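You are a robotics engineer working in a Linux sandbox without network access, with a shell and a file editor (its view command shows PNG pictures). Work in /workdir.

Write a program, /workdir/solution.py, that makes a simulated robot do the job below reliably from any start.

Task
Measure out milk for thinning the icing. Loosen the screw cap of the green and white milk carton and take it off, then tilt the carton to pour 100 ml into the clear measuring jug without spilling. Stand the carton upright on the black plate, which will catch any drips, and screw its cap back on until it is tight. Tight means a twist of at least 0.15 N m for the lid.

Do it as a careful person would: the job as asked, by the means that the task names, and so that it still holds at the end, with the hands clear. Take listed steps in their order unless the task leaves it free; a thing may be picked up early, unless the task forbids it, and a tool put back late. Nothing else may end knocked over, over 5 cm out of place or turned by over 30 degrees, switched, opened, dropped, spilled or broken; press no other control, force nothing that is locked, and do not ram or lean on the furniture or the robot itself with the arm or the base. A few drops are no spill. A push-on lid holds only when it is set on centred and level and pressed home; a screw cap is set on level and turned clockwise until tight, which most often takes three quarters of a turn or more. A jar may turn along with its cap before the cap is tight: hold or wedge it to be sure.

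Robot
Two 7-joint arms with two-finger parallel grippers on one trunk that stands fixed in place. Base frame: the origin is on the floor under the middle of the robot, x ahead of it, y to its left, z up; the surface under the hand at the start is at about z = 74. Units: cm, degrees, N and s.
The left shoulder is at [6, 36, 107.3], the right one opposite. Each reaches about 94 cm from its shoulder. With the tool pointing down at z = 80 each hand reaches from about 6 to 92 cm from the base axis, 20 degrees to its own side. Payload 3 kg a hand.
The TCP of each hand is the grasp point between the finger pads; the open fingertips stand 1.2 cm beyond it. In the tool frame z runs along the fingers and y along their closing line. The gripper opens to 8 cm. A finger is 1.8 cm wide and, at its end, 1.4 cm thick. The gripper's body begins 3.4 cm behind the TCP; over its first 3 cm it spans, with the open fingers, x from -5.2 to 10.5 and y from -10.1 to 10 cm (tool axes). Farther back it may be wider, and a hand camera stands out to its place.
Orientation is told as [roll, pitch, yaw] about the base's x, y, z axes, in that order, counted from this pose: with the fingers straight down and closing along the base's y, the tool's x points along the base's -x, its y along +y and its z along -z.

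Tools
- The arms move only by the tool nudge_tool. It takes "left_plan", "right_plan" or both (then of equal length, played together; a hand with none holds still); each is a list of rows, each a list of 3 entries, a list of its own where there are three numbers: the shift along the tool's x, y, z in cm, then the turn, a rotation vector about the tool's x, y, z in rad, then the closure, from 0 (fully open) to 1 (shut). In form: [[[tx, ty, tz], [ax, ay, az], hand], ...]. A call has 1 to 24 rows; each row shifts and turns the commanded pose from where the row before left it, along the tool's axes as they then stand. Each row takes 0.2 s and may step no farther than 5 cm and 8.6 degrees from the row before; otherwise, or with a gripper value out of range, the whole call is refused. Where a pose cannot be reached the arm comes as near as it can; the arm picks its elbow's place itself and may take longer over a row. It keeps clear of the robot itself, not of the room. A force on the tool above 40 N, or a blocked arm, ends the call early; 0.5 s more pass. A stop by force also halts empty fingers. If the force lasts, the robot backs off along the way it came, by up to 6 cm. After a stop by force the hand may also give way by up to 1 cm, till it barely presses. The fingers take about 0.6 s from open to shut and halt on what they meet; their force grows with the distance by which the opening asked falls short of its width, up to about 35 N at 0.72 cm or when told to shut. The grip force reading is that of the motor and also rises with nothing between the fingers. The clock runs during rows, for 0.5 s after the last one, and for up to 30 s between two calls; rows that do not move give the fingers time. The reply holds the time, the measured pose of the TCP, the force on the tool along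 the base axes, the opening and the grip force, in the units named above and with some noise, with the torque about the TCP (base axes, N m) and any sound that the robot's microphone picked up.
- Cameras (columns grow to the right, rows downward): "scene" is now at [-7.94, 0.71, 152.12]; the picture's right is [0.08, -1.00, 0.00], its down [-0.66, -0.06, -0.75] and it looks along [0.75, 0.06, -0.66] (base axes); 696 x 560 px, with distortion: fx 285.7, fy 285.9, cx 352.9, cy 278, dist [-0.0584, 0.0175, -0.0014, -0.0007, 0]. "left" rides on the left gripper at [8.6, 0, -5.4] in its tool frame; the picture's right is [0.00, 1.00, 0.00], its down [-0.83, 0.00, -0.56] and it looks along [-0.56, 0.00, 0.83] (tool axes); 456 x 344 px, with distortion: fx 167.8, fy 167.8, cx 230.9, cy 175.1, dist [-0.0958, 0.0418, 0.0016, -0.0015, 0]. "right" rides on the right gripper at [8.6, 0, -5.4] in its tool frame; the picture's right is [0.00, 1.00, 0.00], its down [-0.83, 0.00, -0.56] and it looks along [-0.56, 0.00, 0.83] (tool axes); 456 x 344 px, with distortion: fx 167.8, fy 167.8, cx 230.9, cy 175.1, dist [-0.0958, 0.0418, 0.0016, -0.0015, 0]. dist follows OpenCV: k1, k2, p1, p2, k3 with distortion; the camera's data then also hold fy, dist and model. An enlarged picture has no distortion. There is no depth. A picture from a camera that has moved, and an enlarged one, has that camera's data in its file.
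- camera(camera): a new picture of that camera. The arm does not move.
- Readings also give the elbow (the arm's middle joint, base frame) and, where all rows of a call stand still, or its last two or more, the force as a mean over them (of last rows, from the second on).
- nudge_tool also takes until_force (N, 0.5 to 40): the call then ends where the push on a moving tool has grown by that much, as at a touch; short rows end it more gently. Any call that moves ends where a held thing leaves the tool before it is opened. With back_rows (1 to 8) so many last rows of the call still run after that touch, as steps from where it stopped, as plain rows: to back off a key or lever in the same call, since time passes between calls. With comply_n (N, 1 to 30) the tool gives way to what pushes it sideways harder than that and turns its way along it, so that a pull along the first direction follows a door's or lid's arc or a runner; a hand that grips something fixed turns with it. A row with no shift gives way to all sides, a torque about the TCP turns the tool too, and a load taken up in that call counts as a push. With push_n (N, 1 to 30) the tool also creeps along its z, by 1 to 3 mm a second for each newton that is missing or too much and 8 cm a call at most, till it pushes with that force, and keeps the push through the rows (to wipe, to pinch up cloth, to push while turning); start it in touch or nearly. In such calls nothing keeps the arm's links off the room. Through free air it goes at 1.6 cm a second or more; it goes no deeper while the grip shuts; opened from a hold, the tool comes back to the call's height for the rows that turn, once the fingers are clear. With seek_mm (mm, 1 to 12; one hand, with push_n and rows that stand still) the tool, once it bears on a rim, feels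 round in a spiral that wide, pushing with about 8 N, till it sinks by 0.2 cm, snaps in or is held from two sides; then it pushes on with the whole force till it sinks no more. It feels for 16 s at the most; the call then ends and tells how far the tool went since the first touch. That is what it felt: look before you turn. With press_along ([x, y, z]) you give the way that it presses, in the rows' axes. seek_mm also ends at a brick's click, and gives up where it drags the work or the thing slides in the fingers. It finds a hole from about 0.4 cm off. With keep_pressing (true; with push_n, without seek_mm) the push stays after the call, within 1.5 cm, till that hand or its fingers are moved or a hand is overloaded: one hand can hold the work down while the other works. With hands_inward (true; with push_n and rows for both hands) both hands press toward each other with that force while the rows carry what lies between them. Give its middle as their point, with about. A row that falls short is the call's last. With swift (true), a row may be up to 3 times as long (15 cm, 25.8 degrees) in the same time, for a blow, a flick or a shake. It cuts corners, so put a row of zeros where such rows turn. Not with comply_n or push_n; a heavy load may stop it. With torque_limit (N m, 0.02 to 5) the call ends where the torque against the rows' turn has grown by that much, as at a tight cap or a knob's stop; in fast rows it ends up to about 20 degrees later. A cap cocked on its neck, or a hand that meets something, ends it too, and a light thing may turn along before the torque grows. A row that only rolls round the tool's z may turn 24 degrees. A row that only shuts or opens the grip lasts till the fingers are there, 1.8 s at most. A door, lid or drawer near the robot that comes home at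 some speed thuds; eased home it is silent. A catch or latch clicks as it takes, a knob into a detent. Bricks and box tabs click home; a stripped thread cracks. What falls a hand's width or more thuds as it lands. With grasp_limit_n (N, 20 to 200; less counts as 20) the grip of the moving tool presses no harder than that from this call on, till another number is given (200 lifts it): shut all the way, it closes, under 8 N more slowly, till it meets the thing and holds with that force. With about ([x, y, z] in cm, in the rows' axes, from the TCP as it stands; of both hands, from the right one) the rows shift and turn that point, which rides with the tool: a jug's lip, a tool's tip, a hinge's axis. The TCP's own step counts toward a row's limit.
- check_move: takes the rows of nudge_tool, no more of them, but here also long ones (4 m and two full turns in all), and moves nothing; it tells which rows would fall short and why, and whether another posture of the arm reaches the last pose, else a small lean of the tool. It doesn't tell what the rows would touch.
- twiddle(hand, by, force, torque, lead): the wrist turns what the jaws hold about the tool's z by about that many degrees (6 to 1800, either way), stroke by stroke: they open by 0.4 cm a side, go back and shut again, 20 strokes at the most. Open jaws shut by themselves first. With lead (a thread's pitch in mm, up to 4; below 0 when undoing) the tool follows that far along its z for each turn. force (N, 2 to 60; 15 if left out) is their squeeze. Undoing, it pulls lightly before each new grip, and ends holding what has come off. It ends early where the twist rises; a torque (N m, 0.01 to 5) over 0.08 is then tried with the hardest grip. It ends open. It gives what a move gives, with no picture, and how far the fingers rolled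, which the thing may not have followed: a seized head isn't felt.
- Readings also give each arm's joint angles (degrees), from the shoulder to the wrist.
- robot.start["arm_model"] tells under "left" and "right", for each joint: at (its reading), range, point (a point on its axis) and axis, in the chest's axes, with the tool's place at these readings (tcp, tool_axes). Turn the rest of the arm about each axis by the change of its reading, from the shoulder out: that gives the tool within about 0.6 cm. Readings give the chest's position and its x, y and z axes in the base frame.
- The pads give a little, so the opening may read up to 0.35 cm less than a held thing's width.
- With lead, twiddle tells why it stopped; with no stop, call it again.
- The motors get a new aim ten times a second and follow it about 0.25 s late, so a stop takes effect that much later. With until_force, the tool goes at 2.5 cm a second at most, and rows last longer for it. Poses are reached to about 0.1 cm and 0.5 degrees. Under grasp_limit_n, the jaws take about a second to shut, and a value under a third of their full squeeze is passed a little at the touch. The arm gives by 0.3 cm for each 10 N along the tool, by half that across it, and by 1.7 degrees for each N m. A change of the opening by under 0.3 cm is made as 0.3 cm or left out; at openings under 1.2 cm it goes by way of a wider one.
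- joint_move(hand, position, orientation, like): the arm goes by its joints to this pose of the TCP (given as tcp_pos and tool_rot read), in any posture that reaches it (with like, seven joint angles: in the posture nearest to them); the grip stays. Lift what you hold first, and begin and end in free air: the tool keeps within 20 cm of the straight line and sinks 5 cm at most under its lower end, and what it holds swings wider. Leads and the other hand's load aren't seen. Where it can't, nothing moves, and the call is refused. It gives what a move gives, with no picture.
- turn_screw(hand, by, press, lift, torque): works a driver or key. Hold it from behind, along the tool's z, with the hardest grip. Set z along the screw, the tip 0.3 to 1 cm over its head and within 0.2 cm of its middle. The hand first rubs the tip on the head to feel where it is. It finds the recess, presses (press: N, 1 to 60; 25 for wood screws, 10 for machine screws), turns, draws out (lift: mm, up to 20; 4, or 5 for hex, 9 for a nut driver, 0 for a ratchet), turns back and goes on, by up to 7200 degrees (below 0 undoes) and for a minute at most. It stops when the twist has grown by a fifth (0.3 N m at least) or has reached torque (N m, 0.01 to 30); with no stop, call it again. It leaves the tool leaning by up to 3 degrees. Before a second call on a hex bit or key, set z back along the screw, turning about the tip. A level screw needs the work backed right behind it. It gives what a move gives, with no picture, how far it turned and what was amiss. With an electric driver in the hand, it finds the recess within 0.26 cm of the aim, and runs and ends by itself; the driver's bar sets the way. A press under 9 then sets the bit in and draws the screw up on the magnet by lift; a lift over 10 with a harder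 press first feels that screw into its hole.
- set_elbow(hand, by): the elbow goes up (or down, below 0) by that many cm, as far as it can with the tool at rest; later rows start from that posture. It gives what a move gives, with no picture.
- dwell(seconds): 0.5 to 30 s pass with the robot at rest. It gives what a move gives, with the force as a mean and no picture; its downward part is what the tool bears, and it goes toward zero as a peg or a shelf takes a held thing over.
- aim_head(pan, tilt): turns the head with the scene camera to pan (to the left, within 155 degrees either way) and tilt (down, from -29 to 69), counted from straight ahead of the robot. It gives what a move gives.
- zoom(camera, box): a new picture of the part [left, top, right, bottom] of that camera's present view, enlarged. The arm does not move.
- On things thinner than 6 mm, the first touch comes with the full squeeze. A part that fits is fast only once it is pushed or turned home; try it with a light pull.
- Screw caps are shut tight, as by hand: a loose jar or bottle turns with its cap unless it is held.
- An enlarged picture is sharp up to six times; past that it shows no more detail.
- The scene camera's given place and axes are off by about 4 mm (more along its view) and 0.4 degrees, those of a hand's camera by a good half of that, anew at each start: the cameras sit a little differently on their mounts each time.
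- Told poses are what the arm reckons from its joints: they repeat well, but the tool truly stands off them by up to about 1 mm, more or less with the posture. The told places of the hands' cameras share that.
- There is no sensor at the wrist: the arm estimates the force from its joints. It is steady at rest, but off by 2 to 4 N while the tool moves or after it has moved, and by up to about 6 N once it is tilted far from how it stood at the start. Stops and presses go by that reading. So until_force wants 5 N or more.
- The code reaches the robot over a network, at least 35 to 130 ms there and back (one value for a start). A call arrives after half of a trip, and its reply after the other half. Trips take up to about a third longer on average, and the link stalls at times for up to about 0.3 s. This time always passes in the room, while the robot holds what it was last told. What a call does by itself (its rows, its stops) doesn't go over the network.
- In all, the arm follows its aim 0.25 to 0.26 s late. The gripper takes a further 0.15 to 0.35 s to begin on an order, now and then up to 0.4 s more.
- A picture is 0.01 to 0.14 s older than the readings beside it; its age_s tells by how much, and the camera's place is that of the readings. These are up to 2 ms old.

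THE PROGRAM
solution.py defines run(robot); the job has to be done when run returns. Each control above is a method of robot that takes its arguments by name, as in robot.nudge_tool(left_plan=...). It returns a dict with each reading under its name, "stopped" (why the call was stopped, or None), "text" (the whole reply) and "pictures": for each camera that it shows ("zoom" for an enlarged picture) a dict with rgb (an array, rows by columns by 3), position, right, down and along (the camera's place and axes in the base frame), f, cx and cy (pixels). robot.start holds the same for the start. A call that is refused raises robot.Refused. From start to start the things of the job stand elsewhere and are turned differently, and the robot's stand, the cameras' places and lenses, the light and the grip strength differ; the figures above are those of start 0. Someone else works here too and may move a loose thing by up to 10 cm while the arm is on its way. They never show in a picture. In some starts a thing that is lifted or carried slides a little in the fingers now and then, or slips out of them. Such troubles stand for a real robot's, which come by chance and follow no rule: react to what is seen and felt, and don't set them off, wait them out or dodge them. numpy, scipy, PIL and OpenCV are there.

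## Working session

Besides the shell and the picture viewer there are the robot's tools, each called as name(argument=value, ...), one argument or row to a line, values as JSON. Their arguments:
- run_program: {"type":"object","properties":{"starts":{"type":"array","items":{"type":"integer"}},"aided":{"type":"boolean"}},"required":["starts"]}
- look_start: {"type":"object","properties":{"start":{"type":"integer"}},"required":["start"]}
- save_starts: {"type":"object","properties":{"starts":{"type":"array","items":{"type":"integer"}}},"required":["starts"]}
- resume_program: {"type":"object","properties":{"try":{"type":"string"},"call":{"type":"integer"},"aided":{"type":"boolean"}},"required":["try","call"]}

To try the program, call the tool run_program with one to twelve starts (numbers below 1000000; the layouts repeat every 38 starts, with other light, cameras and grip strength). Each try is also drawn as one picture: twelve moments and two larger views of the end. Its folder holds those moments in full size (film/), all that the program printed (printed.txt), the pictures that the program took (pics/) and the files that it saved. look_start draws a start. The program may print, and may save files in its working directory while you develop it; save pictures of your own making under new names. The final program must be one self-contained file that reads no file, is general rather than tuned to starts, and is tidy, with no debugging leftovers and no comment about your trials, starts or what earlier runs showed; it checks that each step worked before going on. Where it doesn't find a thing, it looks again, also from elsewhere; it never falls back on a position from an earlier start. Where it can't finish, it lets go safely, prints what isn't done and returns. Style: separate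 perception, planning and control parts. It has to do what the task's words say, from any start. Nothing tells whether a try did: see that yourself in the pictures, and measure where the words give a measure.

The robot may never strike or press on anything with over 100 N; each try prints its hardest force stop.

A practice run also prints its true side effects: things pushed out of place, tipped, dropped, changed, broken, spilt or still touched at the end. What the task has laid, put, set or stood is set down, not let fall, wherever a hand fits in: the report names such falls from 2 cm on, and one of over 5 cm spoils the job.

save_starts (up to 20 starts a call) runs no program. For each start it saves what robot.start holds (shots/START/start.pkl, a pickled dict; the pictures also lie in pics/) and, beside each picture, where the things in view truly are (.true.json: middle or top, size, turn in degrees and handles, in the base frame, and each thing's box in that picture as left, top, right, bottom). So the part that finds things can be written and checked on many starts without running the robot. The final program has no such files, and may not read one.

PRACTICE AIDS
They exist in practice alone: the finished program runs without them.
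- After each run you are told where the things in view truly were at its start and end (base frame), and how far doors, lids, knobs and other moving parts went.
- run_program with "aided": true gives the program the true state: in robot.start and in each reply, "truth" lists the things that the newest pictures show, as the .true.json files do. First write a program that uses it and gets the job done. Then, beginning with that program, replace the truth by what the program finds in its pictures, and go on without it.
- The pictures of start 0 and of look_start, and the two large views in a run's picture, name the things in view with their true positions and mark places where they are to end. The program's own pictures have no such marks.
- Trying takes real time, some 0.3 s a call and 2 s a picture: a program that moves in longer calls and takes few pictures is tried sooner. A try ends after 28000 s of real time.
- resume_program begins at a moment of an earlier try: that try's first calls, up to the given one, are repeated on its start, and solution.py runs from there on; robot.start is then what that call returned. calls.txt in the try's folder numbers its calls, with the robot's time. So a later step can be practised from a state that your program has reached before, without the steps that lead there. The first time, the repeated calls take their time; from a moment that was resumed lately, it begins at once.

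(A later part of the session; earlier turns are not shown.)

```bash
cd /workdir; cat src/b_see.py; cat dev/dbg.py
```

```text
FALL, SCORE, PARTS = [0], [0], []  # DBG
# ================================================================== PERCEPTION
CAMERA_PLACE = np.array([8.6, 0.0, -5.4])      # a hand's camera in the tool's axes
CAMERA_LEAN = 34.2                             # of its line of sight toward the fingers
GRID = 0.5                                     # spacing of the places that a search tries
MAY_MOVE = 14.0                                # a thing is sought this far from its last place
CIRCLE = np.arange(0.0, 360.0, 10.0)


def hidden(eye, points, balls):
    """Which points lie behind one of the balls (x, y, z, radius) as seen from eye."""
    rays = np.reshape(points, (-1, 3)) - eye
    lengths = np.linalg.norm(rays, axis=1)
    centres = balls[:, :3] - eye
    along = (rays / lengths[:, None]) @ centres.T
    beside = (centres ** 2).sum(1) - along ** 2
    covered = (beside < balls[:, 3] ** 2) & (along > 0) & (along < lengths[:, None])
    return covered.any(1).reshape(np.shape(points)[:-1])


class View:
    """A picture and the camera that took it; blocked lists balls that may hide things in it."""

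    def __init__(self, picture, blocked=None):
        self.rgb = np.asarray(picture["rgb"], np.float32)
        self.eye = np.array(picture["position"], float)
        self.axes = np.array([picture[name] for name in ("right", "down", "along")], float).T
        self.focal = np.array([picture["f"], picture.get("fy", picture["f"])], float)
        self.middle = np.array([picture["cx"], picture["cy"]], float)
        self.lens = picture.get("dist")
        self.size = np.array(self.rgb.shape[1::-1])
        self.blocked = np.zeros((0, 4)) if blocked is None else blocked

    def project(self, points):
        local = (np.asarray(points) - self.eye) @ self.axes
        flat = np.clip(local[..., :2] / np.maximum(local[..., 2:], 0.1), -2.5, 2.5)
        if self.lens is not None:
            k1, k2, p1, p2, k3 = self.lens
            x, y = flat[..., 0], flat[..., 1]
            r2 = x * x + y * y
            gain = 1 + r2 * (k1 + r2 * (k2 + r2 * k3))
            flat = np.stack([x * gain + 2 * p1 * x * y + p2 * (r2 + 2 * x * x),
                             y * gain + 2 * p2 * x * y + p1 * (r2 + 2 * y * y)], -1)
        return self.middle + self.focal * flat

    def frames(self, points):
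        pixels = self.project(points)
        return ((pixels > 1) & (pixels < self.size - 2)).all(-1) & ((points - self.eye) @ self.axes[:, 2] > 0)

    def sees(self, points):
        return self.frames(points) & ~hidden(self.eye, points, self.blocked)

    def sample(self, layer, points):
        """The values of a layer (an image of the picture's size) where the points appear."""
        pixels = self.project(points)
        return map_coordinates(layer, [pixels[..., 1], pixels[..., 0]], order=1, mode="nearest")

    def blurred(self, layer, place, cm):
        """The layer blurred by so many cm of a thing at that place."""
        return cv2.GaussianBlur(layer, (0, 0), max(0.5, cm * self.focal[0] / np.linalg.norm(place - self.eye)))

    @cached_property
    def logs(self):
        """The colours' logarithms, less the cast of the bright parts."""
        logs = np.log(cv2.GaussianBlur(self.rgb, (0, 0), 0.6) + 6)
        grey = logs.mean(2, keepdims=True)
        bright = (logs.max(2) < np.log(256)) | (logs.max(2) <= np.percentile(logs.max(2), 20))
        bright &= grey[..., 0] >= np.percentile(grey[bright], 65)
        return logs - np.median((logs - grey)[bright], axis=0)

    @cached_property
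    def grey(self):
        return self.logs.mean(2)

    @cached_property
    def warmth(self):
        """Red over green: the jug's wall lowers it a little, milk raises it."""
        return self.logs[..., 0] - self.logs[..., 1]

    @cached_property
    def green(self):
        """From 0 for what isn't green to 1 for the green of the carton and its cap."""
        return np.clip((self.logs[..., 1] - self.logs[..., ::2].max(2) - 0.03) / 0.17, 0, 1)

    @cached_property
    def table_grey(self):
        points = search_grid(TABLE, None)[::4, ::4]
        seen = self.frames(points)
        return np.percentile(self.sample(self.grey, points[seen]) if seen.sum() > 30 else self.grey, 75)

    @cached_property
    def black(self):
        return np.clip((self.table_grey - self.logs.max(2) - 0.35) / 0.6, 0, 1)

    @cached_property
    def clear(self):
        """Falls where the table is seen through the jug's wall."""
        return self.grey + 2.5 * self.warmth


def search_grid(z, near):
    """Places on a level plane, over the work area or round the place near."""
    (x0, x1), (y0, y1) = WORK_AREA if near is None else near[:2, None] + (-MAY_MOVE, MAY_MOVE)
    xs, ys = np.meshgrid(np.arange(x0, x1, GRID), np.arange(y0, y1, GRID), indexing="ij")
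    return np.stack([xs, ys, np.full_like(xs, z)], -1)


def best_of(cost, starts, size):
    """Local minima from several starts; the lowest."""
    fits = [minimize(cost, start, method="Nelder-Mead",
                     options=dict(initial_simplex=start + np.vstack([np.zeros(len(start)), np.diag(size)]),
                                  xatol=3e-3, fatol=1e-4)) for start in np.asarray(starts, float)]
    return min(fits, key=lambda fit: fit.fun)


def find_round(views, layer, grid, inside, outside):
    """The place of the grid where a layer is high within one band of radii and low within
    another, and the contrast there; weaker where little of the bands is in view."""
    reach = int(outside[1] / GRID) + 1
    offsets = np.mgrid[-reach:reach + 1, -reach:reach + 1] * GRID
    margined = np.pad(grid, ((reach, reach), (reach, reach), (0, 0)), "reflect", reflect_type="odd")
    sums = np.zeros((2, 2, *margined.shape[:2]))
    for view in views:
        seen = view.sees(margined).astype(float)
        values = view.sample(view.blurred(getattr(view, layer), grid.mean((0, 1)), 0.15), margined)
        for band, (low, high) in enumerate((inside, outside)):
            kernel = (low <= np.hypot(*offsets)) & (np.hypot(*offsets) <= high)
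            sums[band] += [cv2.filter2D(part, -1, kernel / kernel.sum()) for part in (values * seen, seen)]
    means = sums[:, 0] / np.maximum(sums[:, 1], 1e-3)
    contrast = ((means[0] - means[1]) * np.clip(sums[:, 1].min(0) / 0.4, 0, 1))[reach:-reach, reach:-reach]
    best = np.unravel_index(contrast.argmax(), contrast.shape)
    return grid[best], contrast[best]


def fit_edges(views, layer, edges, starts, size, blurs, limit=np.inf):
    """Fits an outline. edges(values, eye) gives points just inside and just outside of it,
    between which the layer should fall. Returns the values, the mean fall and the part in view."""
    for blur in blurs:
        parts = []
        for view in views:
            inner, outer = edges(starts[0], view.eye, blur)
            seen = view.sees(inner) & view.sees(outer)
            if seen.mean() > 0.1:
                parts.append((view, view.blurred(layer(view), inner.mean(0), blur / 2), seen))
        if not parts:
            return starts[0], 0.0, 0.0

        def cost(values):
            falls = [np.subtract(*view.sample(image, np.array(edges(values, view.eye, blur))))[seen]
                     for view, image, seen in parts]
            return -np.clip(np.concatenate(falls), -limit, limit).mean()

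        fit = best_of(cost, sorted(starts, key=cost)[:2], blur * np.array(size))
        starts = [fit.x]
    return fit.x, -fit.fun, max(seen.mean() for _, _, seen in parts)


def camera_offset(view, tool):
    """How far a hand's camera sits off its told place, in the tool's axes, by the outline of
    the dark pads of the open fingers."""
    corners = np.array([(0.75, 4.1, 1.03), (0.75, 5.0, 1.03), (0.75, 5.0, -0.4), (0.75, 4.0, -1.42)])
    sides = np.diff(corners, axis=0)
    points = (corners[:-1] + np.linspace(0.2, 0.8, 5)[:, None, None] * sides).reshape(-1, 3)
    out = np.tile(np.cross(X, unit(sides)), (5, 1))
    points, out = (np.vstack([half, half * (1, -1, 1)]) for half in (points, out))

    def edges(offset, eye, gap):
        return carry(tool, points - offset - gap * out), carry(tool, points - offset + gap * out)

    starts = np.array(sorted(itertools.product((-0.4, 0, 0.4), repeat=3), key=np.linalg.norm))
    offset, fall, _ = fit_edges([view], lambda view: -view.rgb.mean(2) / 255, edges, starts, (1, 1, 1), (0.3, 0.08))
    FALL[0] = fall  # DBG
    return offset if fall > 0.05 and np.abs(offset).max() < 1.0 else np.zeros(3)


def bare_table(views, carton, plate):
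    """A function that tells how much bare table lies round given places. Bare is what the first
    view that sees it shows even, bright and colourless, and what lies in the carton's shade.
    The inside of a pale dish looks alike, but no bare line leads there from the carton or the plate."""
    grid = search_grid(TABLE, None)
    bare, odd, seen = np.zeros((3, *grid.shape[:2]), bool)
    for view in views:
        slope = np.hypot(*np.gradient(cv2.GaussianBlur(view.grey, (0, 0), 0.8)))
        tint = np.abs(view.logs - view.grey[..., None]).max(2)
        plain = (slope < 0.025) & (tint < 0.05) & (view.grey > view.table_grey - 0.55)
        new = view.sees(grid) & ~seen
        bare |= new & (view.sample(plain.astype(float), grid) > 0.9)
        odd |= new & (view.sample(((tint > 0.15) | (view.black > 0.9)).astype(float), grid) > 0.5)
        seen |= new
    front = np.flatnonzero(bare.mean(1) > 0.55).min(initial=len(bare))
    bare |= (carton.distance(grid + Z) < 7.0) & ~odd
    bare[:front] = False
    passable = (bare | (plate.distance(grid + Z) < 4.5) | (carton.distance(grid + Z) < 1.0)).astype(float)
    passable = cv2.medianBlur(passable.astype(np.float32), 3)
    gaps = GRID * cv2.distanceTransform(np.pad(bare, 1).astype(np.uint8), cv2.DIST_L2, 5)[1:-1, 1:-1]

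    def read(layer, places):
        return map_coordinates(layer, np.moveaxis(places[..., :2] - grid[0, 0, :2], -1, 0) / GRID, order=1)

    def room(places):
        lines = np.array([np.linspace(thing.foot, places, 90) for thing in (carton, plate)])
        return read(gaps, places) * (read(passable, lines).min(1).max(0) > 0.5)

    return room


# ------------------------------------------------------------------ the carton
def find_carton(views, near=None):
    """By its green square top."""
    base = TABLE if near is None else near[2]
    top, contrast = find_round(views, "green", search_grid(base + CARTON_TOP, near), (1.9, 3.2), (5.2, 6.5))
    return fit_carton(views, Carton(at_height(top, base), 0.0)) if contrast > 0.3 else None


def fit_carton(views, guess):
    def edges(values, eye, gap):
        out = towards(values[2] + np.repeat(np.arange(0, 360, 90), 10))
        middles = at_height(values, guess.foot[2] + CARTON_TOP - 0.1) + (CARTON_HALF - 0.1) * out
        along = np.tile(np.linspace(-2.9, 2.9, 10), 4)
        near = ((eye - middles) * out).sum(1) > 0          # there a green flap may hang between the corners
        points = middles + np.where(near, 2.9 * np.sign(along), along)[:, None] * np.cross(Z, out) - 0.4 * near[:, None] * Z
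        return points - gap * out, points + gap * out

    starts = [np.r_[guess.foot[:2], yaw] for yaw in np.arange(0, 90, 7.5)]
    values, fall, seen = fit_edges(views, lambda view: view.green, edges, starts, (1, 1, 10), (0.6, 0.25))
    FALL[0] = fall  # DBG
    return Carton(at_height(values, guess.foot[2]), float(values[2])) if fall > 0.15 and seen > 0.6 else None


def fit_flange(view, foot):
    """The middle of the white ring round the neck, by the half of it that faces the camera."""
    def edges(values, eye, gap):
        middle = at_height(values, foot[2] + FLANGE_HEIGHT)
        headings = heading_of(eye - foot) + np.linspace(-105, 105, 36)
        return ring(middle, FLANGE_RADIUS - gap, headings), ring(middle, FLANGE_RADIUS + gap, headings)

    starts = sorted((foot[:2] + shift for shift in itertools.product(np.arange(-2.1, 2.2, 0.15), repeat=2)),
                    key=lambda start: np.linalg.norm(start - foot[:2]))
    values, fall, seen = fit_edges([view], lambda view: -view.green, edges, starts, (1, 1), (0.13, 0.07))
    return at_height(values, foot[2] + FLANGE_HEIGHT) if fall > 0.5 and seen > 0.8 else None


def fit_face(view, foot, heading, least):
    """The carton's foot by the upright edges of the face that the camera looks at; None if
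    they aren't about where they should be, or show less clearly than least."""
    ahead, across = towards(heading), towards(heading + 90)
    aside, heights = np.arange(-7.5, 7.5, 0.04), np.linspace(-16, 0, 48) + min(view.eye[2] - foot[2] + 0.4, 21.0)
    width, fits = round(2 * FACE_HALF / 0.04), []
    for depth in np.arange(-3.5, 4.0, 0.1):
        face = foot + (depth - CARTON_HALF) * ahead + aside[:, None] * across + heights[:, None, None] * Z
        steps = gaussian_filter1d([view.sample(view.logs[..., colour], face) for colour in range(3)], 1.5, order=1)
        edge = np.minimum(np.abs(gaussian_filter1d(steps, 2.0, axis=1)).max(0) / 0.02, 1).mean(0)
        edge -= 0.5 * gaussian_filter1d(edge, 12)
        both = np.minimum(edge[width:], edge[:-width]) + 0.25 * (edge[width:] + edge[:-width])
        fits.append((both.max(), depth, aside[both.argmax()] + FACE_HALF))
    score, depth, side = max(fits)
    FALL[0] = score  # DBG
    return foot + depth * ahead + side * across if score > least and abs(depth) < 2 and abs(side) < 1.3 else None


class SlideWatch:
    """Tells how far the held carton has slid down, by the print on the face before the camera."""
    STEP = 0.05
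    HEIGHTS, SIDES = np.arange(2.0, 10.0, STEP), np.arange(-2.6, 2.6, STEP)    # in the tool's axes

    def __init__(self, view, tool, hold):
        self.hold = hold
        self.first = self.prints(view, tool, [0.0])[0]

    def prints(self, view, tool, leans):
        """The ink on the face and where it can be seen, were the carton leaning by each angle."""
        paper = cv2.morphologyEx(view.grey, cv2.MORPH_CLOSE, np.ones((35, 35)))
        ink = np.maximum(np.clip((paper - view.grey - 0.08) / 0.4, 0, 1), view.green * (view.grey < paper.max() - 0.5))
        murk = (paper < np.percentile(paper, 70) - 0.9) & (view.green < 0.9)
        lit = 1 - cv2.dilate(cv2.morphologyEx(murk.astype(np.float32), cv2.MORPH_OPEN, np.ones((21, 21))), np.ones((25, 25)))
        face = np.stack(np.broadcast_arrays(self.HEIGHTS[:, None], self.SIDES, self.hold[2, 3] - CARTON_HALF), -1)
        found = []
        for lean in leans:
            points = carry(tool, face @ turn(Y, lean))
            found.append((cv2.GaussianBlur(view.sample(ink, points), (0, 0), 0.15 / self.STEP),
                          view.frames(points) * view.sample(lit, points)))
        return found

    def slide(self, view, tool):
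        """In cm; None if it is too far to tell."""
        fits = []
        for (ink, seen), rows in itertools.product(self.prints(view, tool, np.arange(-4, 11)), range(-10, 42, 2)):
            then, known = (part[max(rows, 0):len(part) + min(rows, 0)] for part in self.first)
< truncated lines 289-323 >
...ct(carry(cap, rims)) @ directions).max(0) - extent) * np.linalg.norm(place_of(cap) - view.eye)

    fit = least_squares(lambda values: misfits(values) / view.focal[0], start, loss="soft_l1", f_scale=0.05, x_scale="jac")
    return float(np.sqrt(np.mean(fit.fun ** 2))), fit.x


def find_caps(view, near, ground):
    """The poses of what looks like the cap, lying flat or on its edge, the likeliest first.
    ground(place) is the height of what it would lie on."""
    def flat(values):
        return pose(at_height(values, ground(values) + CAP_HEIGHT / 2))

    def on_edge(values):
        return pose(at_height(values, ground(values) + CAP_RADIUS), turn(Z, values[2]) @ turn(Y, 90))

    grid, found = search_grid(TABLE + CAP_HEIGHT / 2, near).reshape(-1, 3), []
    pixels = view.project(grid)
    for outline in green_outlines(view):
        place = grid[np.linalg.norm(pixels - outline.mean(0), axis=1).argmin()]
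        if cap_sized(view, outline, place):
            tries = [(flat, place[:2], 0.0)] + [(on_edge, np.r_[place[:2], heading], 0.015) for heading in range(0, 360, 60)]
            fits = [(*fit_cap(view, outline, placed, start), placed, doubt) for placed, start, doubt in tries]
            misfit, values, placed, _ = min(fits, key=lambda fit: fit[0] + fit[3])
            found.append((misfit, placed(values)))
    FALL[:] = [round(fit[0], 3) for fit in found] or [0]  # DBG
    return [cap for misfit, cap in sorted(found, key=lambda fit: fit[0]) if misfit < 0.17]


def cap_in_hand(view, tool):
    """The middle of the held cap in the tool's axes, and its lean; None if it isn't seen there."""
    def placed(values):
        return tool @ pose(values[:3], turn(Y, 180 + values[3]))

    fits = [fit_cap(view, outline, placed, (0, 0, 0.7, 0))
            for outline in green_outlines(view) if cap_sized(view, outline, place_of(tool))]
    misfit, values = min(fits, key=lambda fit: fit[0], default=(np.inf, None))
    FALL[0] = misfit  # DBG
    return (values[:3], values[3]) if misfit < 0.1 else None


def neck_shown(view, flange):
    """How much white neck shows between the flange and the cap, at the most."""
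    heights = np.arange(0.0, 1.2, 0.01)
    headings = heading_of(view.eye - flange) + np.linspace(-50, 50, 21)
    green = view.sample(view.green, ring(flange + heights[:, None, None] * Z, CAP_RADIUS, headings))
    return float(np.percentile((green < 0.5).sum(0), 85) * 0.01)


# ------------------------------------------------------------------- the plate
def find_plate(views, near=None):
    rim, contrast = find_round(views, "black", search_grid(TABLE + PLATE_RIM, near), (7.5, 9.4), (10.6, 12.0))
    return fit_plate(views, Plate(at_height(rim, TABLE))) if contrast > 0.4 else None


def fit_plate(views, guess):
    def edges(values, eye, gap):
        rim = at_height(values, TABLE + PLATE_RIM)
        return ring(rim, PLATE_RADIUS - gap, CIRCLE), ring(rim, PLATE_RADIUS + gap, CIRCLE)

    values, fall, seen = fit_edges(views, lambda view: view.black, edges, [guess.foot[:2]], (1, 1), (0.7, 0.3))
    return Plate(at_height(values, TABLE)) if fall > 0.3 and seen > 0.3 else None


# --------------------------------------------------------------------- the jug
def jug_outline(feet, eye, gap):
    """Points just inside and just outside of the outline of a jug at each of the feet: the near
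    half of its base, the far half of its rim and its two sides."""
    sight = eye - feet
    facing = np.degrees(np.arctan2(sight[..., 1], sight[..., 0]))[..., None]
    grazing = (JUG_FOOT_RADIUS + JUG_FLARE * sight[..., 2]) / np.maximum(np.hypot(sight[..., 0], sight[..., 1]), 1.0)
    side = np.degrees(np.arccos(np.minimum(grazing, 0.8)))[..., None]
    wall, base, rim = np.linspace(1.5, 13, 7), np.linspace(-0.9, 0.9, 10), np.linspace(-0.95, 0.95, 16)
    headings = facing + np.concatenate([side + 0 * wall, -side + 0 * wall, side * base, 180 + (180 - side) * rim], -1)
    heights = np.r_[wall, wall, 0 * base + 0.1, 0 * rim + JUG_HEIGHT]
    centres = feet[..., None, :] + heights[:, None] * Z
    return ring(centres, jug_radius(heights) - gap, headings), ring(centres, jug_radius(heights) + gap, headings)


def wall_like(fall):
    """From 0 to 1 for a fall of the size that the jug's wall makes; less for others."""
    return np.interp(fall, (-0.1, 0.0, 0.12, 0.5, 0.9), (-0.7, 0.0, 1.0, 1.0, 0.2))


def find_jug(views, near=None):
    """By the faint shade and tint that its wall lays over the table."""
    feet = search_grid(TABLE, near)[::2, ::2]
    total, weight = np.zeros((2, *feet.shape[:2]))
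    for view in views:
        inner, outer = jug_outline(feet, view.eye, 0.7)
        clear = view.blurred(view.clear, feet.mean((0, 1)), 0.3)
        seen = view.sees((inner + outer) / 2) & (view.sample(view.black, outer) < 0.5)
        total += (wall_like(view.sample(clear, outer) - view.sample(clear, inner)) * seen).mean(-1)
        weight += seen.mean(-1)
    contrast = total / np.maximum(weight, 0.7 * len(views))
    best = np.unravel_index(contrast.argmax(), contrast.shape)
    FALL[:] = contrast[best], contrast[np.linalg.norm(feet - feet[best], axis=-1) > 6].max()  # DBG
    return Jug(feet[best], 0.0) if contrast[best] > 0.62 else None


def fit_jug(views, guess):
    def edges(values, eye, gap):
        return jug_outline(at_height(values, TABLE), eye, gap)

    def foot_in(views):
        values, fall, seen = fit_edges(views, lambda view: -view.clear, edges, [guess.foot[:2]], (1, 1), (0.5, 0.22), 0.2)
        return at_height(values, TABLE) if fall > 0.06 and seen > 0.5 else None

    foot, headings = foot_in(views), np.arange(0.0, 360.0, 2.0)
    if foot is None:
        return None
    score = np.zeros(len(headings))
    for view in views:
        own = foot_in([view])
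        shown = handle_score(view, foot if own is None or np.linalg.norm(own - foot) > 1.5 else own, headings)
        score += maximum_filter1d(shown, 5, mode="wrap") + shown / 4
    SCORE[0] = score  # DBG
    return Jug(foot, float(wrap(headings[score.argmax()])))


def handle_score(view, foot, headings):
    """How well a band like the handle shows at each heading, and the red scale a quarter turn from it."""
    out, across = towards(headings)[:, None], towards(headings + 90)[:, None]
    line = foot + HANDLE_LINE[:, :1] * out + HANDLE_LINE[:, 1:] * Z
    along = np.gradient(line, axis=1)
    aside, thick = unit(np.cross(along, line - view.eye)), unit(np.cross(along, across))
    half = np.hypot(HANDLE_HALF_WIDTH * (aside * across).sum(-1), 0.45 * (aside * thick).sum(-1))[..., None]
    clear = view.blurred(view.clear, foot, 0.1)
    falls = [view.sample(clear, line + side * (half + 0.35) * aside) - view.sample(clear, line + side * (half - 0.25) * aside)
             for side in (1, -1)]
    band = (np.minimum(*wall_like(falls)).clip(-0.1) * view.sees(line)).mean(1)
    heights = np.linspace(1.5, 12.5, 110)
    scale = ring(foot + heights[:, None] * Z, jug_radius(heights), headings[:, None] - 85)
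    warmth = view.blurred(view.warmth, foot, 0.04)
    red = view.sample(warmth, scale) - gaussian_filter1d(view.sample(warmth, scale), 4, axis=1)
    marks = (np.clip(red / 0.03 - 0.3, 0, 1) * view.sees(scale)).mean(1)
    PARTS.append((band, gaussian_filter1d(marks, 5, mode="wrap")))  # DBG
    return band + 2 * gaussian_filter1d(marks, 5, mode="wrap")


class LevelGauge:
    """Reads the milk in the jug from a low side view, against a picture from before the pour."""
    DEPTHS = np.arange(-0.8, 3.0, 0.02)

    def __init__(self, view, jug):
        self.facing = heading_of(view.eye - jug.foot)
        ways = np.array([towards(self.facing + 90), Z])

        def cost(shift):
            return -self.base_contrast(view, jug.foot + shift @ ways)

        shifts = np.array(list(itertools.product(np.arange(-1.5, 1.51, 0.1), np.arange(-0.7, 1.11, 0.06))))
        fit = best_of(cost, sorted(shifts, key=cost)[:3], (0.1, 0.05))
        self.foot, self.contrast = jug.foot + fit.x @ ways, -fit.fun      # the foot as this camera has it
        depths = self.DEPTHS[:, None]
        self.far_wall = ring(self.foot + (JUG_FLOOR + depths[..., None]) * Z, JUG_FLOOR_RADIUS + JUG_FLARE * depths,
                             self.facing + np.linspace(130, 230, 120))
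        self.empty = [view.sample(layer, self.far_wall) for layer in (view.warmth, view.grey)]

    def base_contrast(self, view, foot):
        """How well the dark line round the jug's floor and its two sides show for a jug at foot."""
        def shade(height, radius, headings):
            return view.sample(view.grey, ring(foot + np.asarray(height)[..., None] * Z, radius, self.facing + headings))

        near, sides, heights = np.linspace(-75, 75, 50), np.array([-83, 83]), np.linspace(0.6, 3.4, 12)[:, None]
        floor = shade(0.2, JUG_FLOOR_RADIUS + 0.06, near) - shade(0.34, JUG_FLOOR_RADIUS - 0.04, near)
        walls = shade(heights, jug_radius(heights) + 0.08, sides) - shade(heights, jug_radius(heights) - 0.37, sides)
        return float(floor.mean() + 0.7 * walls.mean())

    def read(self, view):
        """The milk's volume in ml, from the depth up to which it hides the far wall."""
        warmer, brighter = (view.sample(layer, self.far_wall) - empty
                            for layer, empty in zip((view.warmth, view.grey), self.empty))
        milk = np.where(brighter - np.median(brighter) > 0.4, 0.025, np.clip(warmer, -0.07, 0.07)).mean(1)
        broad, fine = (-gaussian_filter1d(milk, width, order=1) * 2.5 * width for width in (11, 4))
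        level = self.DEPTHS[broad.argmax()]
        if broad.max() < 0.008:
            return 0.0
        depth = max(0.0, self.DEPTHS[np.where(np.abs(self.DEPTHS - level) < 0.15, fine, -1).argmax()] - 0.02)
        return float(np.pi * depth * (JUG_FLOOR_RADIUS + JUG_FLARE * depth / 2) ** 2)


# ===== development layer =====
import pickle, time as _time, traceback
np.set_printoptions(precision=2, suppress=True, linewidth=220)
LOG=[]; JOB=[None]; VERBOSE=True
def _T():
    T={}
    for t in JOB[0].rig.state.get('truth',[]):
        if t['name']=='side plate' and t['size'][0]<19.5 or t['name']=='side plate' and t['centre'][1]>36: continue
        if t['name']=='lid' and t['size'][0]>4: continue
        T[t['name']]=t
    return T
LAST={}
def T(name):
    LAST.update(_T()); return LAST[name]
def true_carton():
    c=T('milk carton'); return Carton(at_height(c['centre'],c['foot_top_z'][0]),c['yaw'])
def true_jug():
    j=T('measuring jug'); return Jug(at_height(j['centre'],74)-1.75*towards(j['yaw']),j['yaw'])
def true_plate(): return Plate(at_height(T('side plate')['centre'],74))
_call=Rig.call
def call(self,name,**kw):
    r=_call(self,name,**kw)
    if 'truth' in r: LAST.update(_T())
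    if r.get('pictures'):
        fr=[f.name for f in traceback.extract_stack()]; fr=fr[fr.index('run')+1:] if 'run' in fr else fr
        j=JOB[0]
        LOG.append(dict(stack=fr,camera=kw.get('camera'),kind=name,truth=copy.deepcopy(LAST),t=self.state['time_s'],tools={h:self.tool(h) for h in self.closure},
            joints={h:self.joints(h) for h in self.closure},opening={h:self.opening(h) for h in self.closure},blocked=j.obstacles(kw.get('camera')),hold=j.hold,tilt=j.tilt,
            jug=j.jug and (j.jug.foot,j.jug.handle),carton=j.carton and (j.carton.foot,j.carton.yaw),plate=j.plate and j.plate.foot,cap=j.cap,offsets=self.offsets))
    elif name!='dwell':
        h=kw.get('hand') or ('left' if 'left_plan' in kw else 'right')
        if name!='aim_head' and (VERBOSE or r['stopped'] or name!='nudge_tool'):
            ex=[l for l in r['text'].split('\n') if not l.startswith(('left_','right_','chest','head','time_s','left joints','right joints'))]
            print('   ',name,r['time_s'],h,r[h+'_tcp_pos'],'q',np.round(r[h+'_joint angles']).astype(int),'F',r.get(h+'_mean force',r[h+'_ft_force']),'M',r[h+'_moment'],'o',r[h+'_opening'],ex or '')
    return r
Rig.call=call
def _trace(cls,name,show=None):
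    f=getattr(cls,name)
    def g(self,*a,**k):
        try: r=f(self,*a,**k)
        except Exception as e:
            if not getattr(e,'seen',0): print('!!',name,repr(e))
            e.seen=1; raise
        print('%6.1f'%JOB[0].rig.state['time_s'],name,show(self,a,r) if show else ''); return r
    setattr(cls,name,g)
def _tr(*names):
    o=[]
    for n in names:
        if n in LAST: t=LAST[n]; o.append('%s %s y%d t%d z%s'%(n[:4],t['centre'][:2],t['yaw'],t['tilt'],t['foot_top_z']))
    return ' TRUE '+'; '.join(o) if o else ''
_trace(Job,'survey',lambda s,a,r:'%s %s %s'%(s.carton,s.jug,s.plate)+_tr('milk carton','measuring jug','side plate'))
_trace(Job,'close_in',lambda s,a,r:'%s h%.1f -> %s %s'%(s.carton,a[1],r,s.rig.opening('right'))+_tr('milk carton'))
_trace(Job,'look_at_carton',lambda s,a,r:'%s %s'%(r,s.carton)+_tr('milk carton'))
_trace(Job,'look_at_jug',lambda s,a,r:'%s same %s %s'%(r,r is s.jug,np.round(FALL,2))+_tr('measuring jug'))
_trace(Job,'look_at_plate',lambda s,a,r:'%s same %s'%(r,r is s.plate)+_tr('side plate'))
_trace(Job,'find_neck',lambda s,a,r:'%s'%s.carton+_tr('milk carton','lid'))
_cap=lambda s,a,r:'%s %s %s'%(r,None if s.cap is None else (place_of(s.cap),s.cap[:3,2]),np.round(FALL,3))+_tr('lid')
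for _n in ('look_at_cap','search_cap','pick_cap','put_cap_down','held_cap','unscrew','screw_on'): _trace(Job,_n,_cap)
_trace(Job,'set_down',lambda s,a,r:'%s'%s.carton+_tr('milk carton'))
_trace(Job,'shift_carton'); _trace(Job,'let_go'); _trace(Job,'recap',lambda s,a,r:str(r)+_tr('milk carton','lid')); _trace(Job,'stands_on_plate',lambda s,a,r:r)
_trace(Job,'meter_out',lambda s,a,r:'%.1f ml at %.1f'%(s.poured,s.onset))
_trace(Job,'check_hold',lambda s,a,r:'foot %s change %.2f tilt %.1f'%(place_of(s.hold),FALL[0],s.tilt)+_tr('milk carton'))
_trace(LevelGauge,'read',lambda s,a,r:'%.1f ml tilt %.2f Fz %s'%(r,JOB[0].tilt,JOB[0].rig.state['right_mean force'][2]))
_trace(LevelGauge,'__init__',lambda s,a,r:'gauge contrast %.2f shift %s'%(s.contrast,s.foot-a[1].foot))
_trace(Planner,'pour_with_gauge',lambda s,a,r:r[0] and 'side %d heading %d detour %.1f'%(r[0].track.side,r[0].track.heading,r[0].track.detour))
def _ftrace(name):
    f=globals()[name]
    def g(*a,**k):
        r=f(*a,**k); print('       .',name,r,np.round(FALL,2)); return r
    globals()[name]=g
for _n in ('fit_face','neck_shown','cap_in_hand','find_jug'): _ftrace(_n)
def run(robot):
    job=Job(robot); JOB[0]=job
    try: job.run(); print('DONE')
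    except (Trouble, robot.Refused) as trouble:
        print(f"Not done: {', '.join(job.to_do.values())} ({trouble})")
        try: job.give_up()
        except Exception: traceback.print_exc()
    except Exception: print(traceback.format_exc()[-900:])
    pickle.dump(dict(log=LOG,arm_model=robot.start['arm_model'],chest=robot.start['chest position']),open('log.pkl','wb'))
    print('.'*2100); print('END',list(job.to_do.values()),'%.0f ml at %.1f'%(job.poured,job.onset),job.rig.state['time_s'])
```

```bash
cd /workdir; grep -n -E "find_neck|held_cap|cap_in_hand|twiddle|screw_on|neck_shown|recap|put_cap|pick_cap" runs/016_start14/printed.txt | cut -c1-420; echo; n=$(grep -n "screw_on" runs/016_start14/printed.txt | head -1 | cut -d: -f1); sed -n "$((n-14)),$((n+2))p" runs/016_start14/printed.txt | cut -c1-700
```

```text
22:  39.6 find_neck Carton(foot=array([54.17, -2.21, 74.  ]), yaw=np.float64(-4.529371194315047)) TRUE milk [54.1, -2.2] y-5 t0 z[74.0, 97.3]; lid [54.1, -2.2] y-5 t0 z[96.5, 97.6]
23:       . neck_shown 0.33 [1.03 0.43]
26:    twiddle 74.1 left [54.1, -2.26, 98.56] q [ 21  17  19 110  -7  54  95] F [-0.3, 0.4, -1.6] M [-0.06, -0.13, -0.04] o 2.59 ['fingers rolled: -361.0', 'strokes: 4', 'stopped: it has come off its thread and is still held']
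38: 104.2 put_cap_down None (array([70.15,  7.96, 74.55]), array([0., 0., 1.])) [0.03] TRUE lid [70.0, 8.0] y161 t0 z[74.0, 75.1]
161:       . cap_in_hand (array([-0.02, -0.02,  0.72]), np.float64(2.7663957688051664)) [0.04]
162: 291.1 held_cap [-0.02 -0.02  0.72] (array([70.04,  7.95, 74.55]), array([0., 0., 1.])) [0.04] TRUE lid [70.0, 8.1] y161 t0 z[74.0, 75.1]
165: 297.8 pick_cap None None [0.04] TRUE lid [70.2, 7.9] y109 t0 z[102.7, 103.8]
168: 304.5 find_neck Carton(foot=array([63.34, 24.4 , 74.6 ]), yaw=np.float64(2.7001223045298204)) TRUE milk [63.3, 24.5] y2 t0 z[74.6, 97.9]; lid [63.5, 24.6] y163 t0 z[102.9, 104.0]
169:       . cap_in_hand (array([-0.04, -0.03,  0.71]), np.float64(2.272683361167167)) [0.03]
170: 304.5 held_cap [-0.04 -0.03  0.71] None [0.03] TRUE lid [63.5, 24.6] y163 t0 z[102.9, 104.0]
174:    twiddle 341.9 left [63.13, 24.47, 99.27] q [ -19   13   32  117   -9   53 -150] F [-0.76, -0.07, -2.2] M [-0.11, -0.12, 0.19] o 4.14 ['fingers rolled: 540.0', 'strokes: 4']
175:    twiddle 381.5 left [63.2, 24.44, 99.24] q [ -12   12   25  117   -8   53 -151] F [-0.33, 0.02, -1.34] M [-0.14, -0.06, 0.07] o 4.14 ['fingers rolled: 540.0', 'strokes: 4']
176: 381.5 screw_on None None [0.03] TRUE lid [63.9, 24.7] y141 t45 z[96.4, 99.9]
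179:       . neck_shown 0.0 [0.03]
182:    twiddle 399.6 left [63.21, 24.33, 98.99] q [ 11  11   1 117  -1  52  95] F [0.2, -1.3, -1.6] M [0.06, 0.05, 0.02] o 2.66 ['fingers rolled: -250.0', 'strokes: 2', 'stopped: it has come off its thread and is still held']
186: 406.9 recap False TRUE milk [63.3, 24.5] y2 t0 z[74.6, 97.9]; lid [62.8, 24.7] y-84 t45 z[102.3, 105.8]
189: 413.9 find_neck Carton(foot=array([63.34, 24.39, 74.6 ]), yaw=np.float64(2.7001223045298204)) TRUE milk [63.3, 24.5] y2 t0 z[74.6, 97.9]; lid [62.7, 24.3] y-44 t45 z[102.3, 105.8]
190:       . cap_in_hand (array([ 0.46, -0.02,  0.21]), np.float64(-44.00246350792142)) [0.03]
191: 413.9 held_cap None None [0.03] TRUE lid [62.7, 24.3] y-44 t45 z[102.3, 105.8]
200: 434.0 put_cap_down None (array([70.46,  8.12, 74.55]), array([0., 0., 1.])) [0.03] TRUE lid [70.4, 8.2] y-42 t0 z[74.0, 75.1]
201: 434.0 recap False TRUE milk [63.3, 24.5] y2 t0 z[74.6, 97.9]; lid [70.4, 8.2] y-42 t0 z[74.0, 75.1]
207:       . cap_in_hand (array([ 0.09, -0.01,  0.74]), np.float64(3.5349291070286886)) [0.05]
208: 443.8 held_cap [ 0.09 -0.01  0.74] (array([70.43,  8.11, 74.55]), array([0., 0., 1.])) [0.05] TRUE lid [70.4, 8.2] y-42 t0 z[74.0, 75.1]
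211: 450.6 pick_cap None None [0.05] TRUE lid [70.5, 8.2] y-93 t0 z[102.7, 103.8]
214: 457.1 find_neck Carton(foot=array([63.33, 24.4 , 74.6 ]), yaw=np.float64(2.7001223045298204)) TRUE milk [63.3, 24.5] y2 t0 z[74.6, 97.9]; lid [63.3, 24.4] y-40 t0 z[102.8, 103.9]
215:       . cap_in_hand (array([ 0.01, -0.  ,  0.77]), np.float64(2.5350992159148427)) [0.03]
216: 457.1 held_cap [ 0.01 -0.    0.77] None [0.03] TRUE lid [63.3, 24.4] y-40 t0 z[102.8, 103.9]
220:    twiddle 499.1 left [63.33, 24.4, 98.55] q [  0  12  12 117  -4  52  44] F [-1.23, -0.01, -2.78] M [0.01, -0.18, 0.13] o 4.1 ['fingers rolled: 269.0', 'strokes: 5', 'stopped: the twist at the wrist rose to the torque asked for']
221: 499.1 screw_on the twist at the wrist rose to the torque asked for None [0.03] TRUE lid [63.3, 24.4] y50 t0 z[97.2, 98.3]
224:       . neck_shown 0.39 [0.03]
225: 503.1 recap True TRUE milk [63.3, 24.5] y2 t0 z[74.6, 97.9]; lid [63.3, 24.5] y50 t0 z[97.2, 98.3]

 291.1 held_cap [-0.02 -0.02  0.72] (array([70.04,  7.95, 74.55]), array([0., 0., 1.])) [0.04] TRUE lid [70.0, 8.1] y161 t0 z[74.0, 75.1]
    nudge_tool 295.2 left [70.22, 7.91, 104.04] q [19 29  6 82 -3 69 32] F [-1.6, -0.2, -1.9] M [-0.18, -0.19, 0.08] o 2.59 
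    nudge_tool 297.8 left [70.22, 7.89, 103.99] q [ 13  30  14  82  -7  70 -18] F [-0.4, -1.0, -1.9] M [-0.08, -0.13, -0.07] o 2.59 
 297.8 pick_cap None None [0.04] TRUE lid [70.2, 7.9] y109 t0 z[102.7, 103.8]
    nudge_tool 300.3 left [63.56, 24.55, 104.17] q [ -4   9  16 112  -3  60 -78] F [-1.9, 0.3, -1.6] M [-0.14, -0.32, 0.02] o 2.59 
    nudge_tool 304.5 left [63.47, 24.59, 104.18] q [  2   8  10 113  -2  59  21] F [-0.4, 0.5, -1.7] M [-0.24, -0.15, 0.11] o 2.59 
 304.5 find_neck Carton(foot=array([63.34, 24.4 , 74.6 ]), yaw=np.float64(2.7001223045298204)) TRUE milk [63.3, 24.5] y2 t0 z[74.6, 97.9]; lid [63.5, 24.6] y163 t0 z[102.9, 104.0]
       . cap_in_hand (array([-0.04, -0.03,  0.71]), np.float64(2.272683361167167)) [0.03]
 304.5 held_cap [-0.04 -0.03  0.71] None [0.03] TRUE lid [63.5, 24.6] y163 t0 z[102.9, 104.0]
    nudge_tool 307.0 left [63.38, 24.28, 100.12] q [  2  10  10 116  -2  53  21] F [-1.2, -0.2, 0.3] M [0.0, -0.22, 0.18] o 2.59 
    nudge_tool 308.0 left [63.36, 24.41, 99.54] q [  2  11  10 116  -2  52  21] F [-0.8, -0.6, -0.7] M [-0.04, -0.09, 0.03] o 2.59 
    nudge_tool 310.9 left [63.39, 24.39, 99.18] q [  2  11  10 117  -2  52  21] F [-1.76, 0.21, 4.96] M [-0.19, 0.0, 0.12] o 2.59 
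    twiddle 341.9 left [63.13, 24.47, 99.27] q [ -19   13   32  117   -9   53 -150] F [-0.76, -0.07, -2.2] M [-0.11, -0.12, 0.19] o 4.14 ['fingers rolled: 540.0', 'strokes: 4']
    twiddle 381.5 left [63.2, 24.44, 99.24] q [ -12   12   25  117   -8   53 -151] F [-0.33, 0.02, -1.34] M [-0.14, -0.06, 0.07] o 4.14 ['fingers rolled: 540.0', 'strokes: 4']
 381.5 screw_on None None [0.03] TRUE lid [63.9, 24.7] y141 t45 z[96.4, 99.9]
    nudge_tool 383.1 left [63.2, 24.44, 99.24] q [ -12   12   25  117   -8   53 -151] F [-0.33, 0.03, -1.54] M [-0.13, -0.04, 0.08] o 7.99 
    nudge_tool 385.5 left [63.22, 24.45, 104.17] q [ -13    8   26  113   -5   59 -152] F [-0.5, -0.6, -2.2] M [-0.01, -0.13, 0.0] o 7.99 
```

```bash
cd /workdir; for s in 11 12 13 16 21 22; do echo == $s; n=$(grep -n "screw_on" runs/016_start$s/printed.txt | head -1 | cut -d: -f1); sed -n "$((n-9)),$((n))p" runs/016_start$s/printed.txt | cut -c1-420; done
```

```text
== 11
    nudge_tool 399.8 left [62.08, 13.0, 104.21] q [ 18  12   5 108  -1  61 -79] F [0.1, 1.3, 1.9] M [-0.11, 0.0, 0.18] o 2.64 
    nudge_tool 404.0 left [62.11, 13.03, 104.17] q [ 24  11  -2 108   1  60  19] F [0.5, 1.6, 0.8] M [-0.09, -0.13, 0.03] o 2.64 
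 404.0 find_neck Carton(foot=array([62.23, 13.06, 74.6 ]), yaw=np.float64(-2.863715849639391)) TRUE milk [62.3, 13.0] y87 t0 z[74.6, 97.9]; lid [62.1, 13.0] y-38 t0 z[102.8, 104.0]
       . cap_in_hand (array([0.01, 0.01, 0.82]), np.float64(2.778438118547057)) [0.04]
 404.0 held_cap [0.01 0.01 0.82] None [0.04] TRUE lid [62.1, 13.0] y-38 t0 z[102.8, 104.0]
    nudge_tool 406.2 left [62.23, 12.98, 100.31] q [ 24  14  -2 111   1  55  19] F [0.4, 0.9, 1.3] M [-0.16, -0.01, -0.01] o 2.64 
    nudge_tool 407.2 left [62.21, 13.1, 99.66] q [ 24  14  -2 111   1  54  19] F [-0.9, -0.2, 3.0] M [0.09, -0.16, 0.15] o 2.64 
    nudge_tool 410.2 left [62.22, 13.07, 99.04] q [ 24  15  -2 111   1  54  19] F [-0.49, 0.07, 3.85] M [-0.03, -0.13, -0.04] o 2.64 
    twiddle 438.3 left [62.27, 13.02, 98.57] q [   6   16   17  111   -6   54 -118] F [-0.84, 2.48, 1.43] M [-0.41, -0.05, 0.16] o 4.14 ['fingers rolled: 353.0', 'strokes: 4', 'stopped: the twist at the wrist rose to the torque asked for']
 438.3 screw_on the twist at the wrist rose to the torque asked for None [0.04] TRUE lid [62.3, 13.0] y-37 t0 z[97.2, 98.3]
== 12
    nudge_tool 305.9 left [76.04, 17.93, 104.17] q [  4  35  14  74  -8  72 -76] F [-0.9, 0.1, 0.0] M [-0.1, -0.2, -0.02] o 2.59 
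    nudge_tool 310.3 left [76.07, 17.95, 104.26] q [15 34 -1 74  0 72 20] F [0.3, 0.0, 0.1] M [-0.09, -0.03, 0.03] o 2.59 
 310.3 find_neck Carton(foot=array([75.71, 17.85, 74.6 ]), yaw=np.float64(13.685440660215072)) TRUE milk [75.8, 17.8] y14 t0 z[74.6, 97.9]; lid [75.9, 17.9] y-147 t0 z[102.9, 104.0]
       . cap_in_hand (array([0.12, 0.02, 0.76]), np.float64(1.7756366378917738)) [0.03]
 310.3 held_cap [0.12 0.02 0.76] None [0.03] TRUE lid [75.9, 17.9] y-147 t0 z[102.9, 104.0]
    nudge_tool 312.9 left [75.7, 17.82, 100.2] q [15 34 -1 79  0 66 20] F [0.1, -0.6, 1.8] M [-0.08, 0.0, -0.02] o 2.59 
    nudge_tool 313.9 left [75.71, 17.83, 99.59] q [15 35 -1 79  0 66 20] F [-0.8, -0.4, 1.8] M [0.04, 0.0, -0.01] o 2.59 
    nudge_tool 316.9 left [75.75, 17.82, 99.27] q [15 35 -1 80  0 65 20] F [-0.41, -0.67, 4.78] M [0.05, -0.08, -0.05] o 2.59 
    twiddle 344.0 left [75.78, 17.74, 98.62] q [  3  36  16  80 -11  65 -77] F [-0.63, -0.18, -0.31] M [-0.03, -0.13, 0.09] o 4.13 ['fingers rolled: 317.0', 'strokes: 4', 'stopped: the twist at the wrist rose to the torque asked for']
 344.0 screw_on the twist at the wrist rose to the torque asked for None [0.03] TRUE lid [75.8, 17.8] y-118 t0 z[97.2, 98.3]
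== 13
    nudge_tool 333.7 left [69.23, 18.73, 104.24] q [  3  20  14  96  -6  64 -76] F [-0.7, 0.4, 0.9] M [-0.08, -0.04, -0.12] o 2.64 
    nudge_tool 337.9 left [69.27, 18.74, 104.19] q [13 20  2 96 -1 64 20] F [-0.7, 0.6, -0.9] M [-0.02, 0.0, -0.17] o 2.64 
 337.9 find_neck Carton(foot=array([69.12, 18.55, 74.6 ]), yaw=np.float64(-3.003509612777542)) TRUE milk [69.1, 18.7] y87 t0 z[74.6, 97.9]; lid [69.1, 18.8] y51 t0 z[102.9, 104.0]
       . cap_in_hand (array([0.12, 0.06, 0.7 ]), np.float64(2.805934173012335)) [0.03]
 337.9 held_cap [0.12 0.06 0.7 ] None [0.03] TRUE lid [69.1, 18.8] y51 t0 z[102.9, 104.0]
    nudge_tool 340.3 left [69.13, 18.57, 100.13] q [13 22  2 99 -1 59 20] F [-0.7, -1.0, 2.3] M [0.17, -0.03, -0.03] o 2.64 
    nudge_tool 341.2 left [69.12, 18.58, 99.51] q [13 22  2 99 -1 58 20] F [-0.2, 0.3, 0.1] M [0.01, 0.06, -0.04] o 2.64 
    nudge_tool 344.2 left [69.15, 18.58, 99.22] q [ 13  22   2 100  -1  57  20] F [-1.5, -0.08, 5.09] M [0.09, -0.06, -0.14] o 2.64 
    twiddle 378.7 left [69.02, 18.59, 98.57] q [ 16  23   0 100   0  57  39] F [-0.79, 0.27, 0.34] M [0.03, 0.02, -0.24] o 4.15 ['fingers rolled: 269.0', 'strokes: 5', 'stopped: the twist at the wrist rose to the torque asked for']
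 378.7 screw_on the twist at the wrist rose to the torque asked for None [0.03] TRUE lid [69.0, 18.7] y142 t0 z[97.2, 98.3]
== 16
    nudge_tool 303.1 left [59.05, 18.57, 104.18] q [  6   4  12 119  -1  58 -79] F [0.4, 0.8, 0.1] M [0.07, -0.01, 0.16] o 2.63 
    nudge_tool 307.2 left [59.02, 18.55, 104.19] q [  9   4   9 119  -1  58  20] F [0.2, 1.0, 0.0] M [-0.15, -0.02, 0.03] o 2.63 
 307.2 find_neck Carton(foot=array([58.83, 18.71, 74.6 ]), yaw=np.float64(1.9426143862351068)) TRUE milk [58.9, 18.7] y2 t0 z[74.6, 97.9]; lid [59.0, 18.6] y126 t0 z[102.9, 104.0]
       . cap_in_hand (array([0.12, 0.07, 0.61]), np.float64(2.1979618409620802)) [0.04]
 307.2 held_cap [0.12 0.07 0.61] None [0.04] TRUE lid [59.0, 18.6] y126 t0 z[102.9, 104.0]
    nudge_tool 309.6 left [58.89, 18.74, 100.04] q [  9   6   9 122  -2  52  20] F [0.0, 0.5, 1.9] M [-0.02, -0.21, 0.27] o 2.63 
    nudge_tool 310.6 left [58.8, 18.73, 99.5] q [  9   6   9 122  -2  51  20] F [0.7, 1.5, 1.3] M [-0.19, 0.04, 0.14] o 2.63 
    nudge_tool 313.6 left [58.89, 18.67, 98.75] q [  9   7   9 123  -2  50  20] F [0.66, 0.56, 3.76] M [-0.05, -0.15, 0.13] o 2.63 
    twiddle 340.4 left [58.82, 18.71, 98.49] q [  7   7  12 123  -3  50 -30] F [-0.46, 0.56, 0.88] M [-0.16, -0.26, 0.14] o 4.14 ['fingers rolled: 265.0', 'strokes: 4', 'stopped: the twist at the wrist rose to the torque asked for']
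 340.4 screw_on the twist at the wrist rose to the torque asked for None [0.04] TRUE lid [58.9, 18.7] y-145 t0 z[97.2, 98.3]
== 21
    nudge_tool 356.8 left [54.14, 18.65, 104.17] q [ 10  -4  10 128   1  56 -81] F [-1.2, -1.2, 0.4] M [0.03, 0.1, 0.11] o 2.61 
    nudge_tool 361.2 left [54.14, 18.68, 104.2] q [  6  -4  13 128   1  56  20] F [-1.3, -1.9, 1.6] M [0.22, 0.0, -0.1] o 2.59 
 361.2 find_neck Carton(foot=array([53.98, 18.56, 74.6 ]), yaw=np.float64(4.762167378586895)) TRUE milk [53.9, 18.6] y-85 t0 z[74.6, 97.9]; lid [54.1, 18.7] y27 t0 z[102.7, 103.8]
       . cap_in_hand (array([-0.03,  0.03,  0.92]), np.float64(1.4978991107375368)) [0.02]
 361.2 held_cap [-0.03  0.03  0.92] None [0.02] TRUE lid [54.1, 18.7] y27 t0 z[102.7, 103.8]
    nudge_tool 363.6 left [53.98, 18.54, 100.33] q [  7  -2  13 131   0  50  20] F [-0.2, 0.0, 1.2] M [-0.01, 0.17, 0.05] o 2.59 
    nudge_tool 364.7 left [53.98, 18.54, 99.82] q [  7  -1  13 132   0  50  20] F [0.2, -0.2, 0.8] M [0.03, 0.16, 0.03] o 2.59 
    nudge_tool 367.7 left [54.0, 18.56, 98.93] q [  7   0  13 132   0  48  20] F [-0.94, 0.43, 3.54] M [0.09, 0.06, -0.05] o 2.59 
    twiddle 402.4 left [53.94, 18.58, 98.63] q [  8   0  12 132   0  48  42] F [-0.82, 1.01, -1.34] M [-0.03, 0.17, -0.16] o 4.11 ['fingers rolled: 255.0', 'strokes: 5', 'stopped: the twist at the wrist rose to the torque asked for']
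 402.4 screw_on the twist at the wrist rose to the torque asked for None [0.02] TRUE lid [53.9, 18.6] y117 t0 z[97.2, 98.3]
== 22
    nudge_tool 364.9 left [63.9, 24.62, 104.21] q [  2   9  10 112  -2  60 -79] F [-0.1, -0.2, 0.1] M [-0.1, -0.11, -0.08] o 2.61 
    nudge_tool 369.0 left [63.89, 24.63, 104.12] q [  8   9   3 112   0  60  20] F [-0.1, -0.3, 0.6] M [-0.08, 0.0, -0.02] o 2.61 
 369.0 find_neck Carton(foot=array([63.69, 24.76, 74.6 ]), yaw=np.float64(1.9797906698568966)) TRUE milk [63.7, 24.7] y2 t0 z[74.6, 97.9]; lid [64.0, 24.6] y-92 t0 z[102.8, 103.9]
       . cap_in_hand (array([-0.11, -0.02,  0.77]), np.float64(3.071021249899077)) [0.03]
 369.0 held_cap [-0.11 -0.02  0.77] None [0.03] TRUE lid [64.0, 24.7] y-92 t0 z[102.8, 103.9]
    nudge_tool 371.3 left [63.72, 24.73, 100.25] q [  8  11   3 115  -1  54  20] F [1.2, 0.2, 0.2] M [-0.12, 0.06, -0.06] o 2.61 
    nudge_tool 372.3 left [63.61, 24.73, 99.62] q [  8  11   3 116  -1  53  20] F [0.4, 0.4, 0.6] M [-0.09, 0.0, -0.01] o 2.61 
    nudge_tool 375.3 left [63.7, 24.73, 98.85] q [  8  12   3 116  -1  52  20] F [-0.31, -0.43, 3.91] M [-0.02, -0.03, -0.01] o 2.61 
    twiddle 410.5 left [63.63, 24.72, 98.52] q [  4  12   7 116  -2  52 -16] F [0.57, 0.86, -0.16] M [-0.13, 0.1, 0.02] o 4.1 ['fingers rolled: 265.0', 'strokes: 5', 'stopped: the twist at the wrist rose to the torque asked for']
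 410.5 screw_on the twist at the wrist rose to the torque asked for None [0.03] TRUE lid [63.7, 24.7] y-2 t0 z[97.2, 98.3]
```

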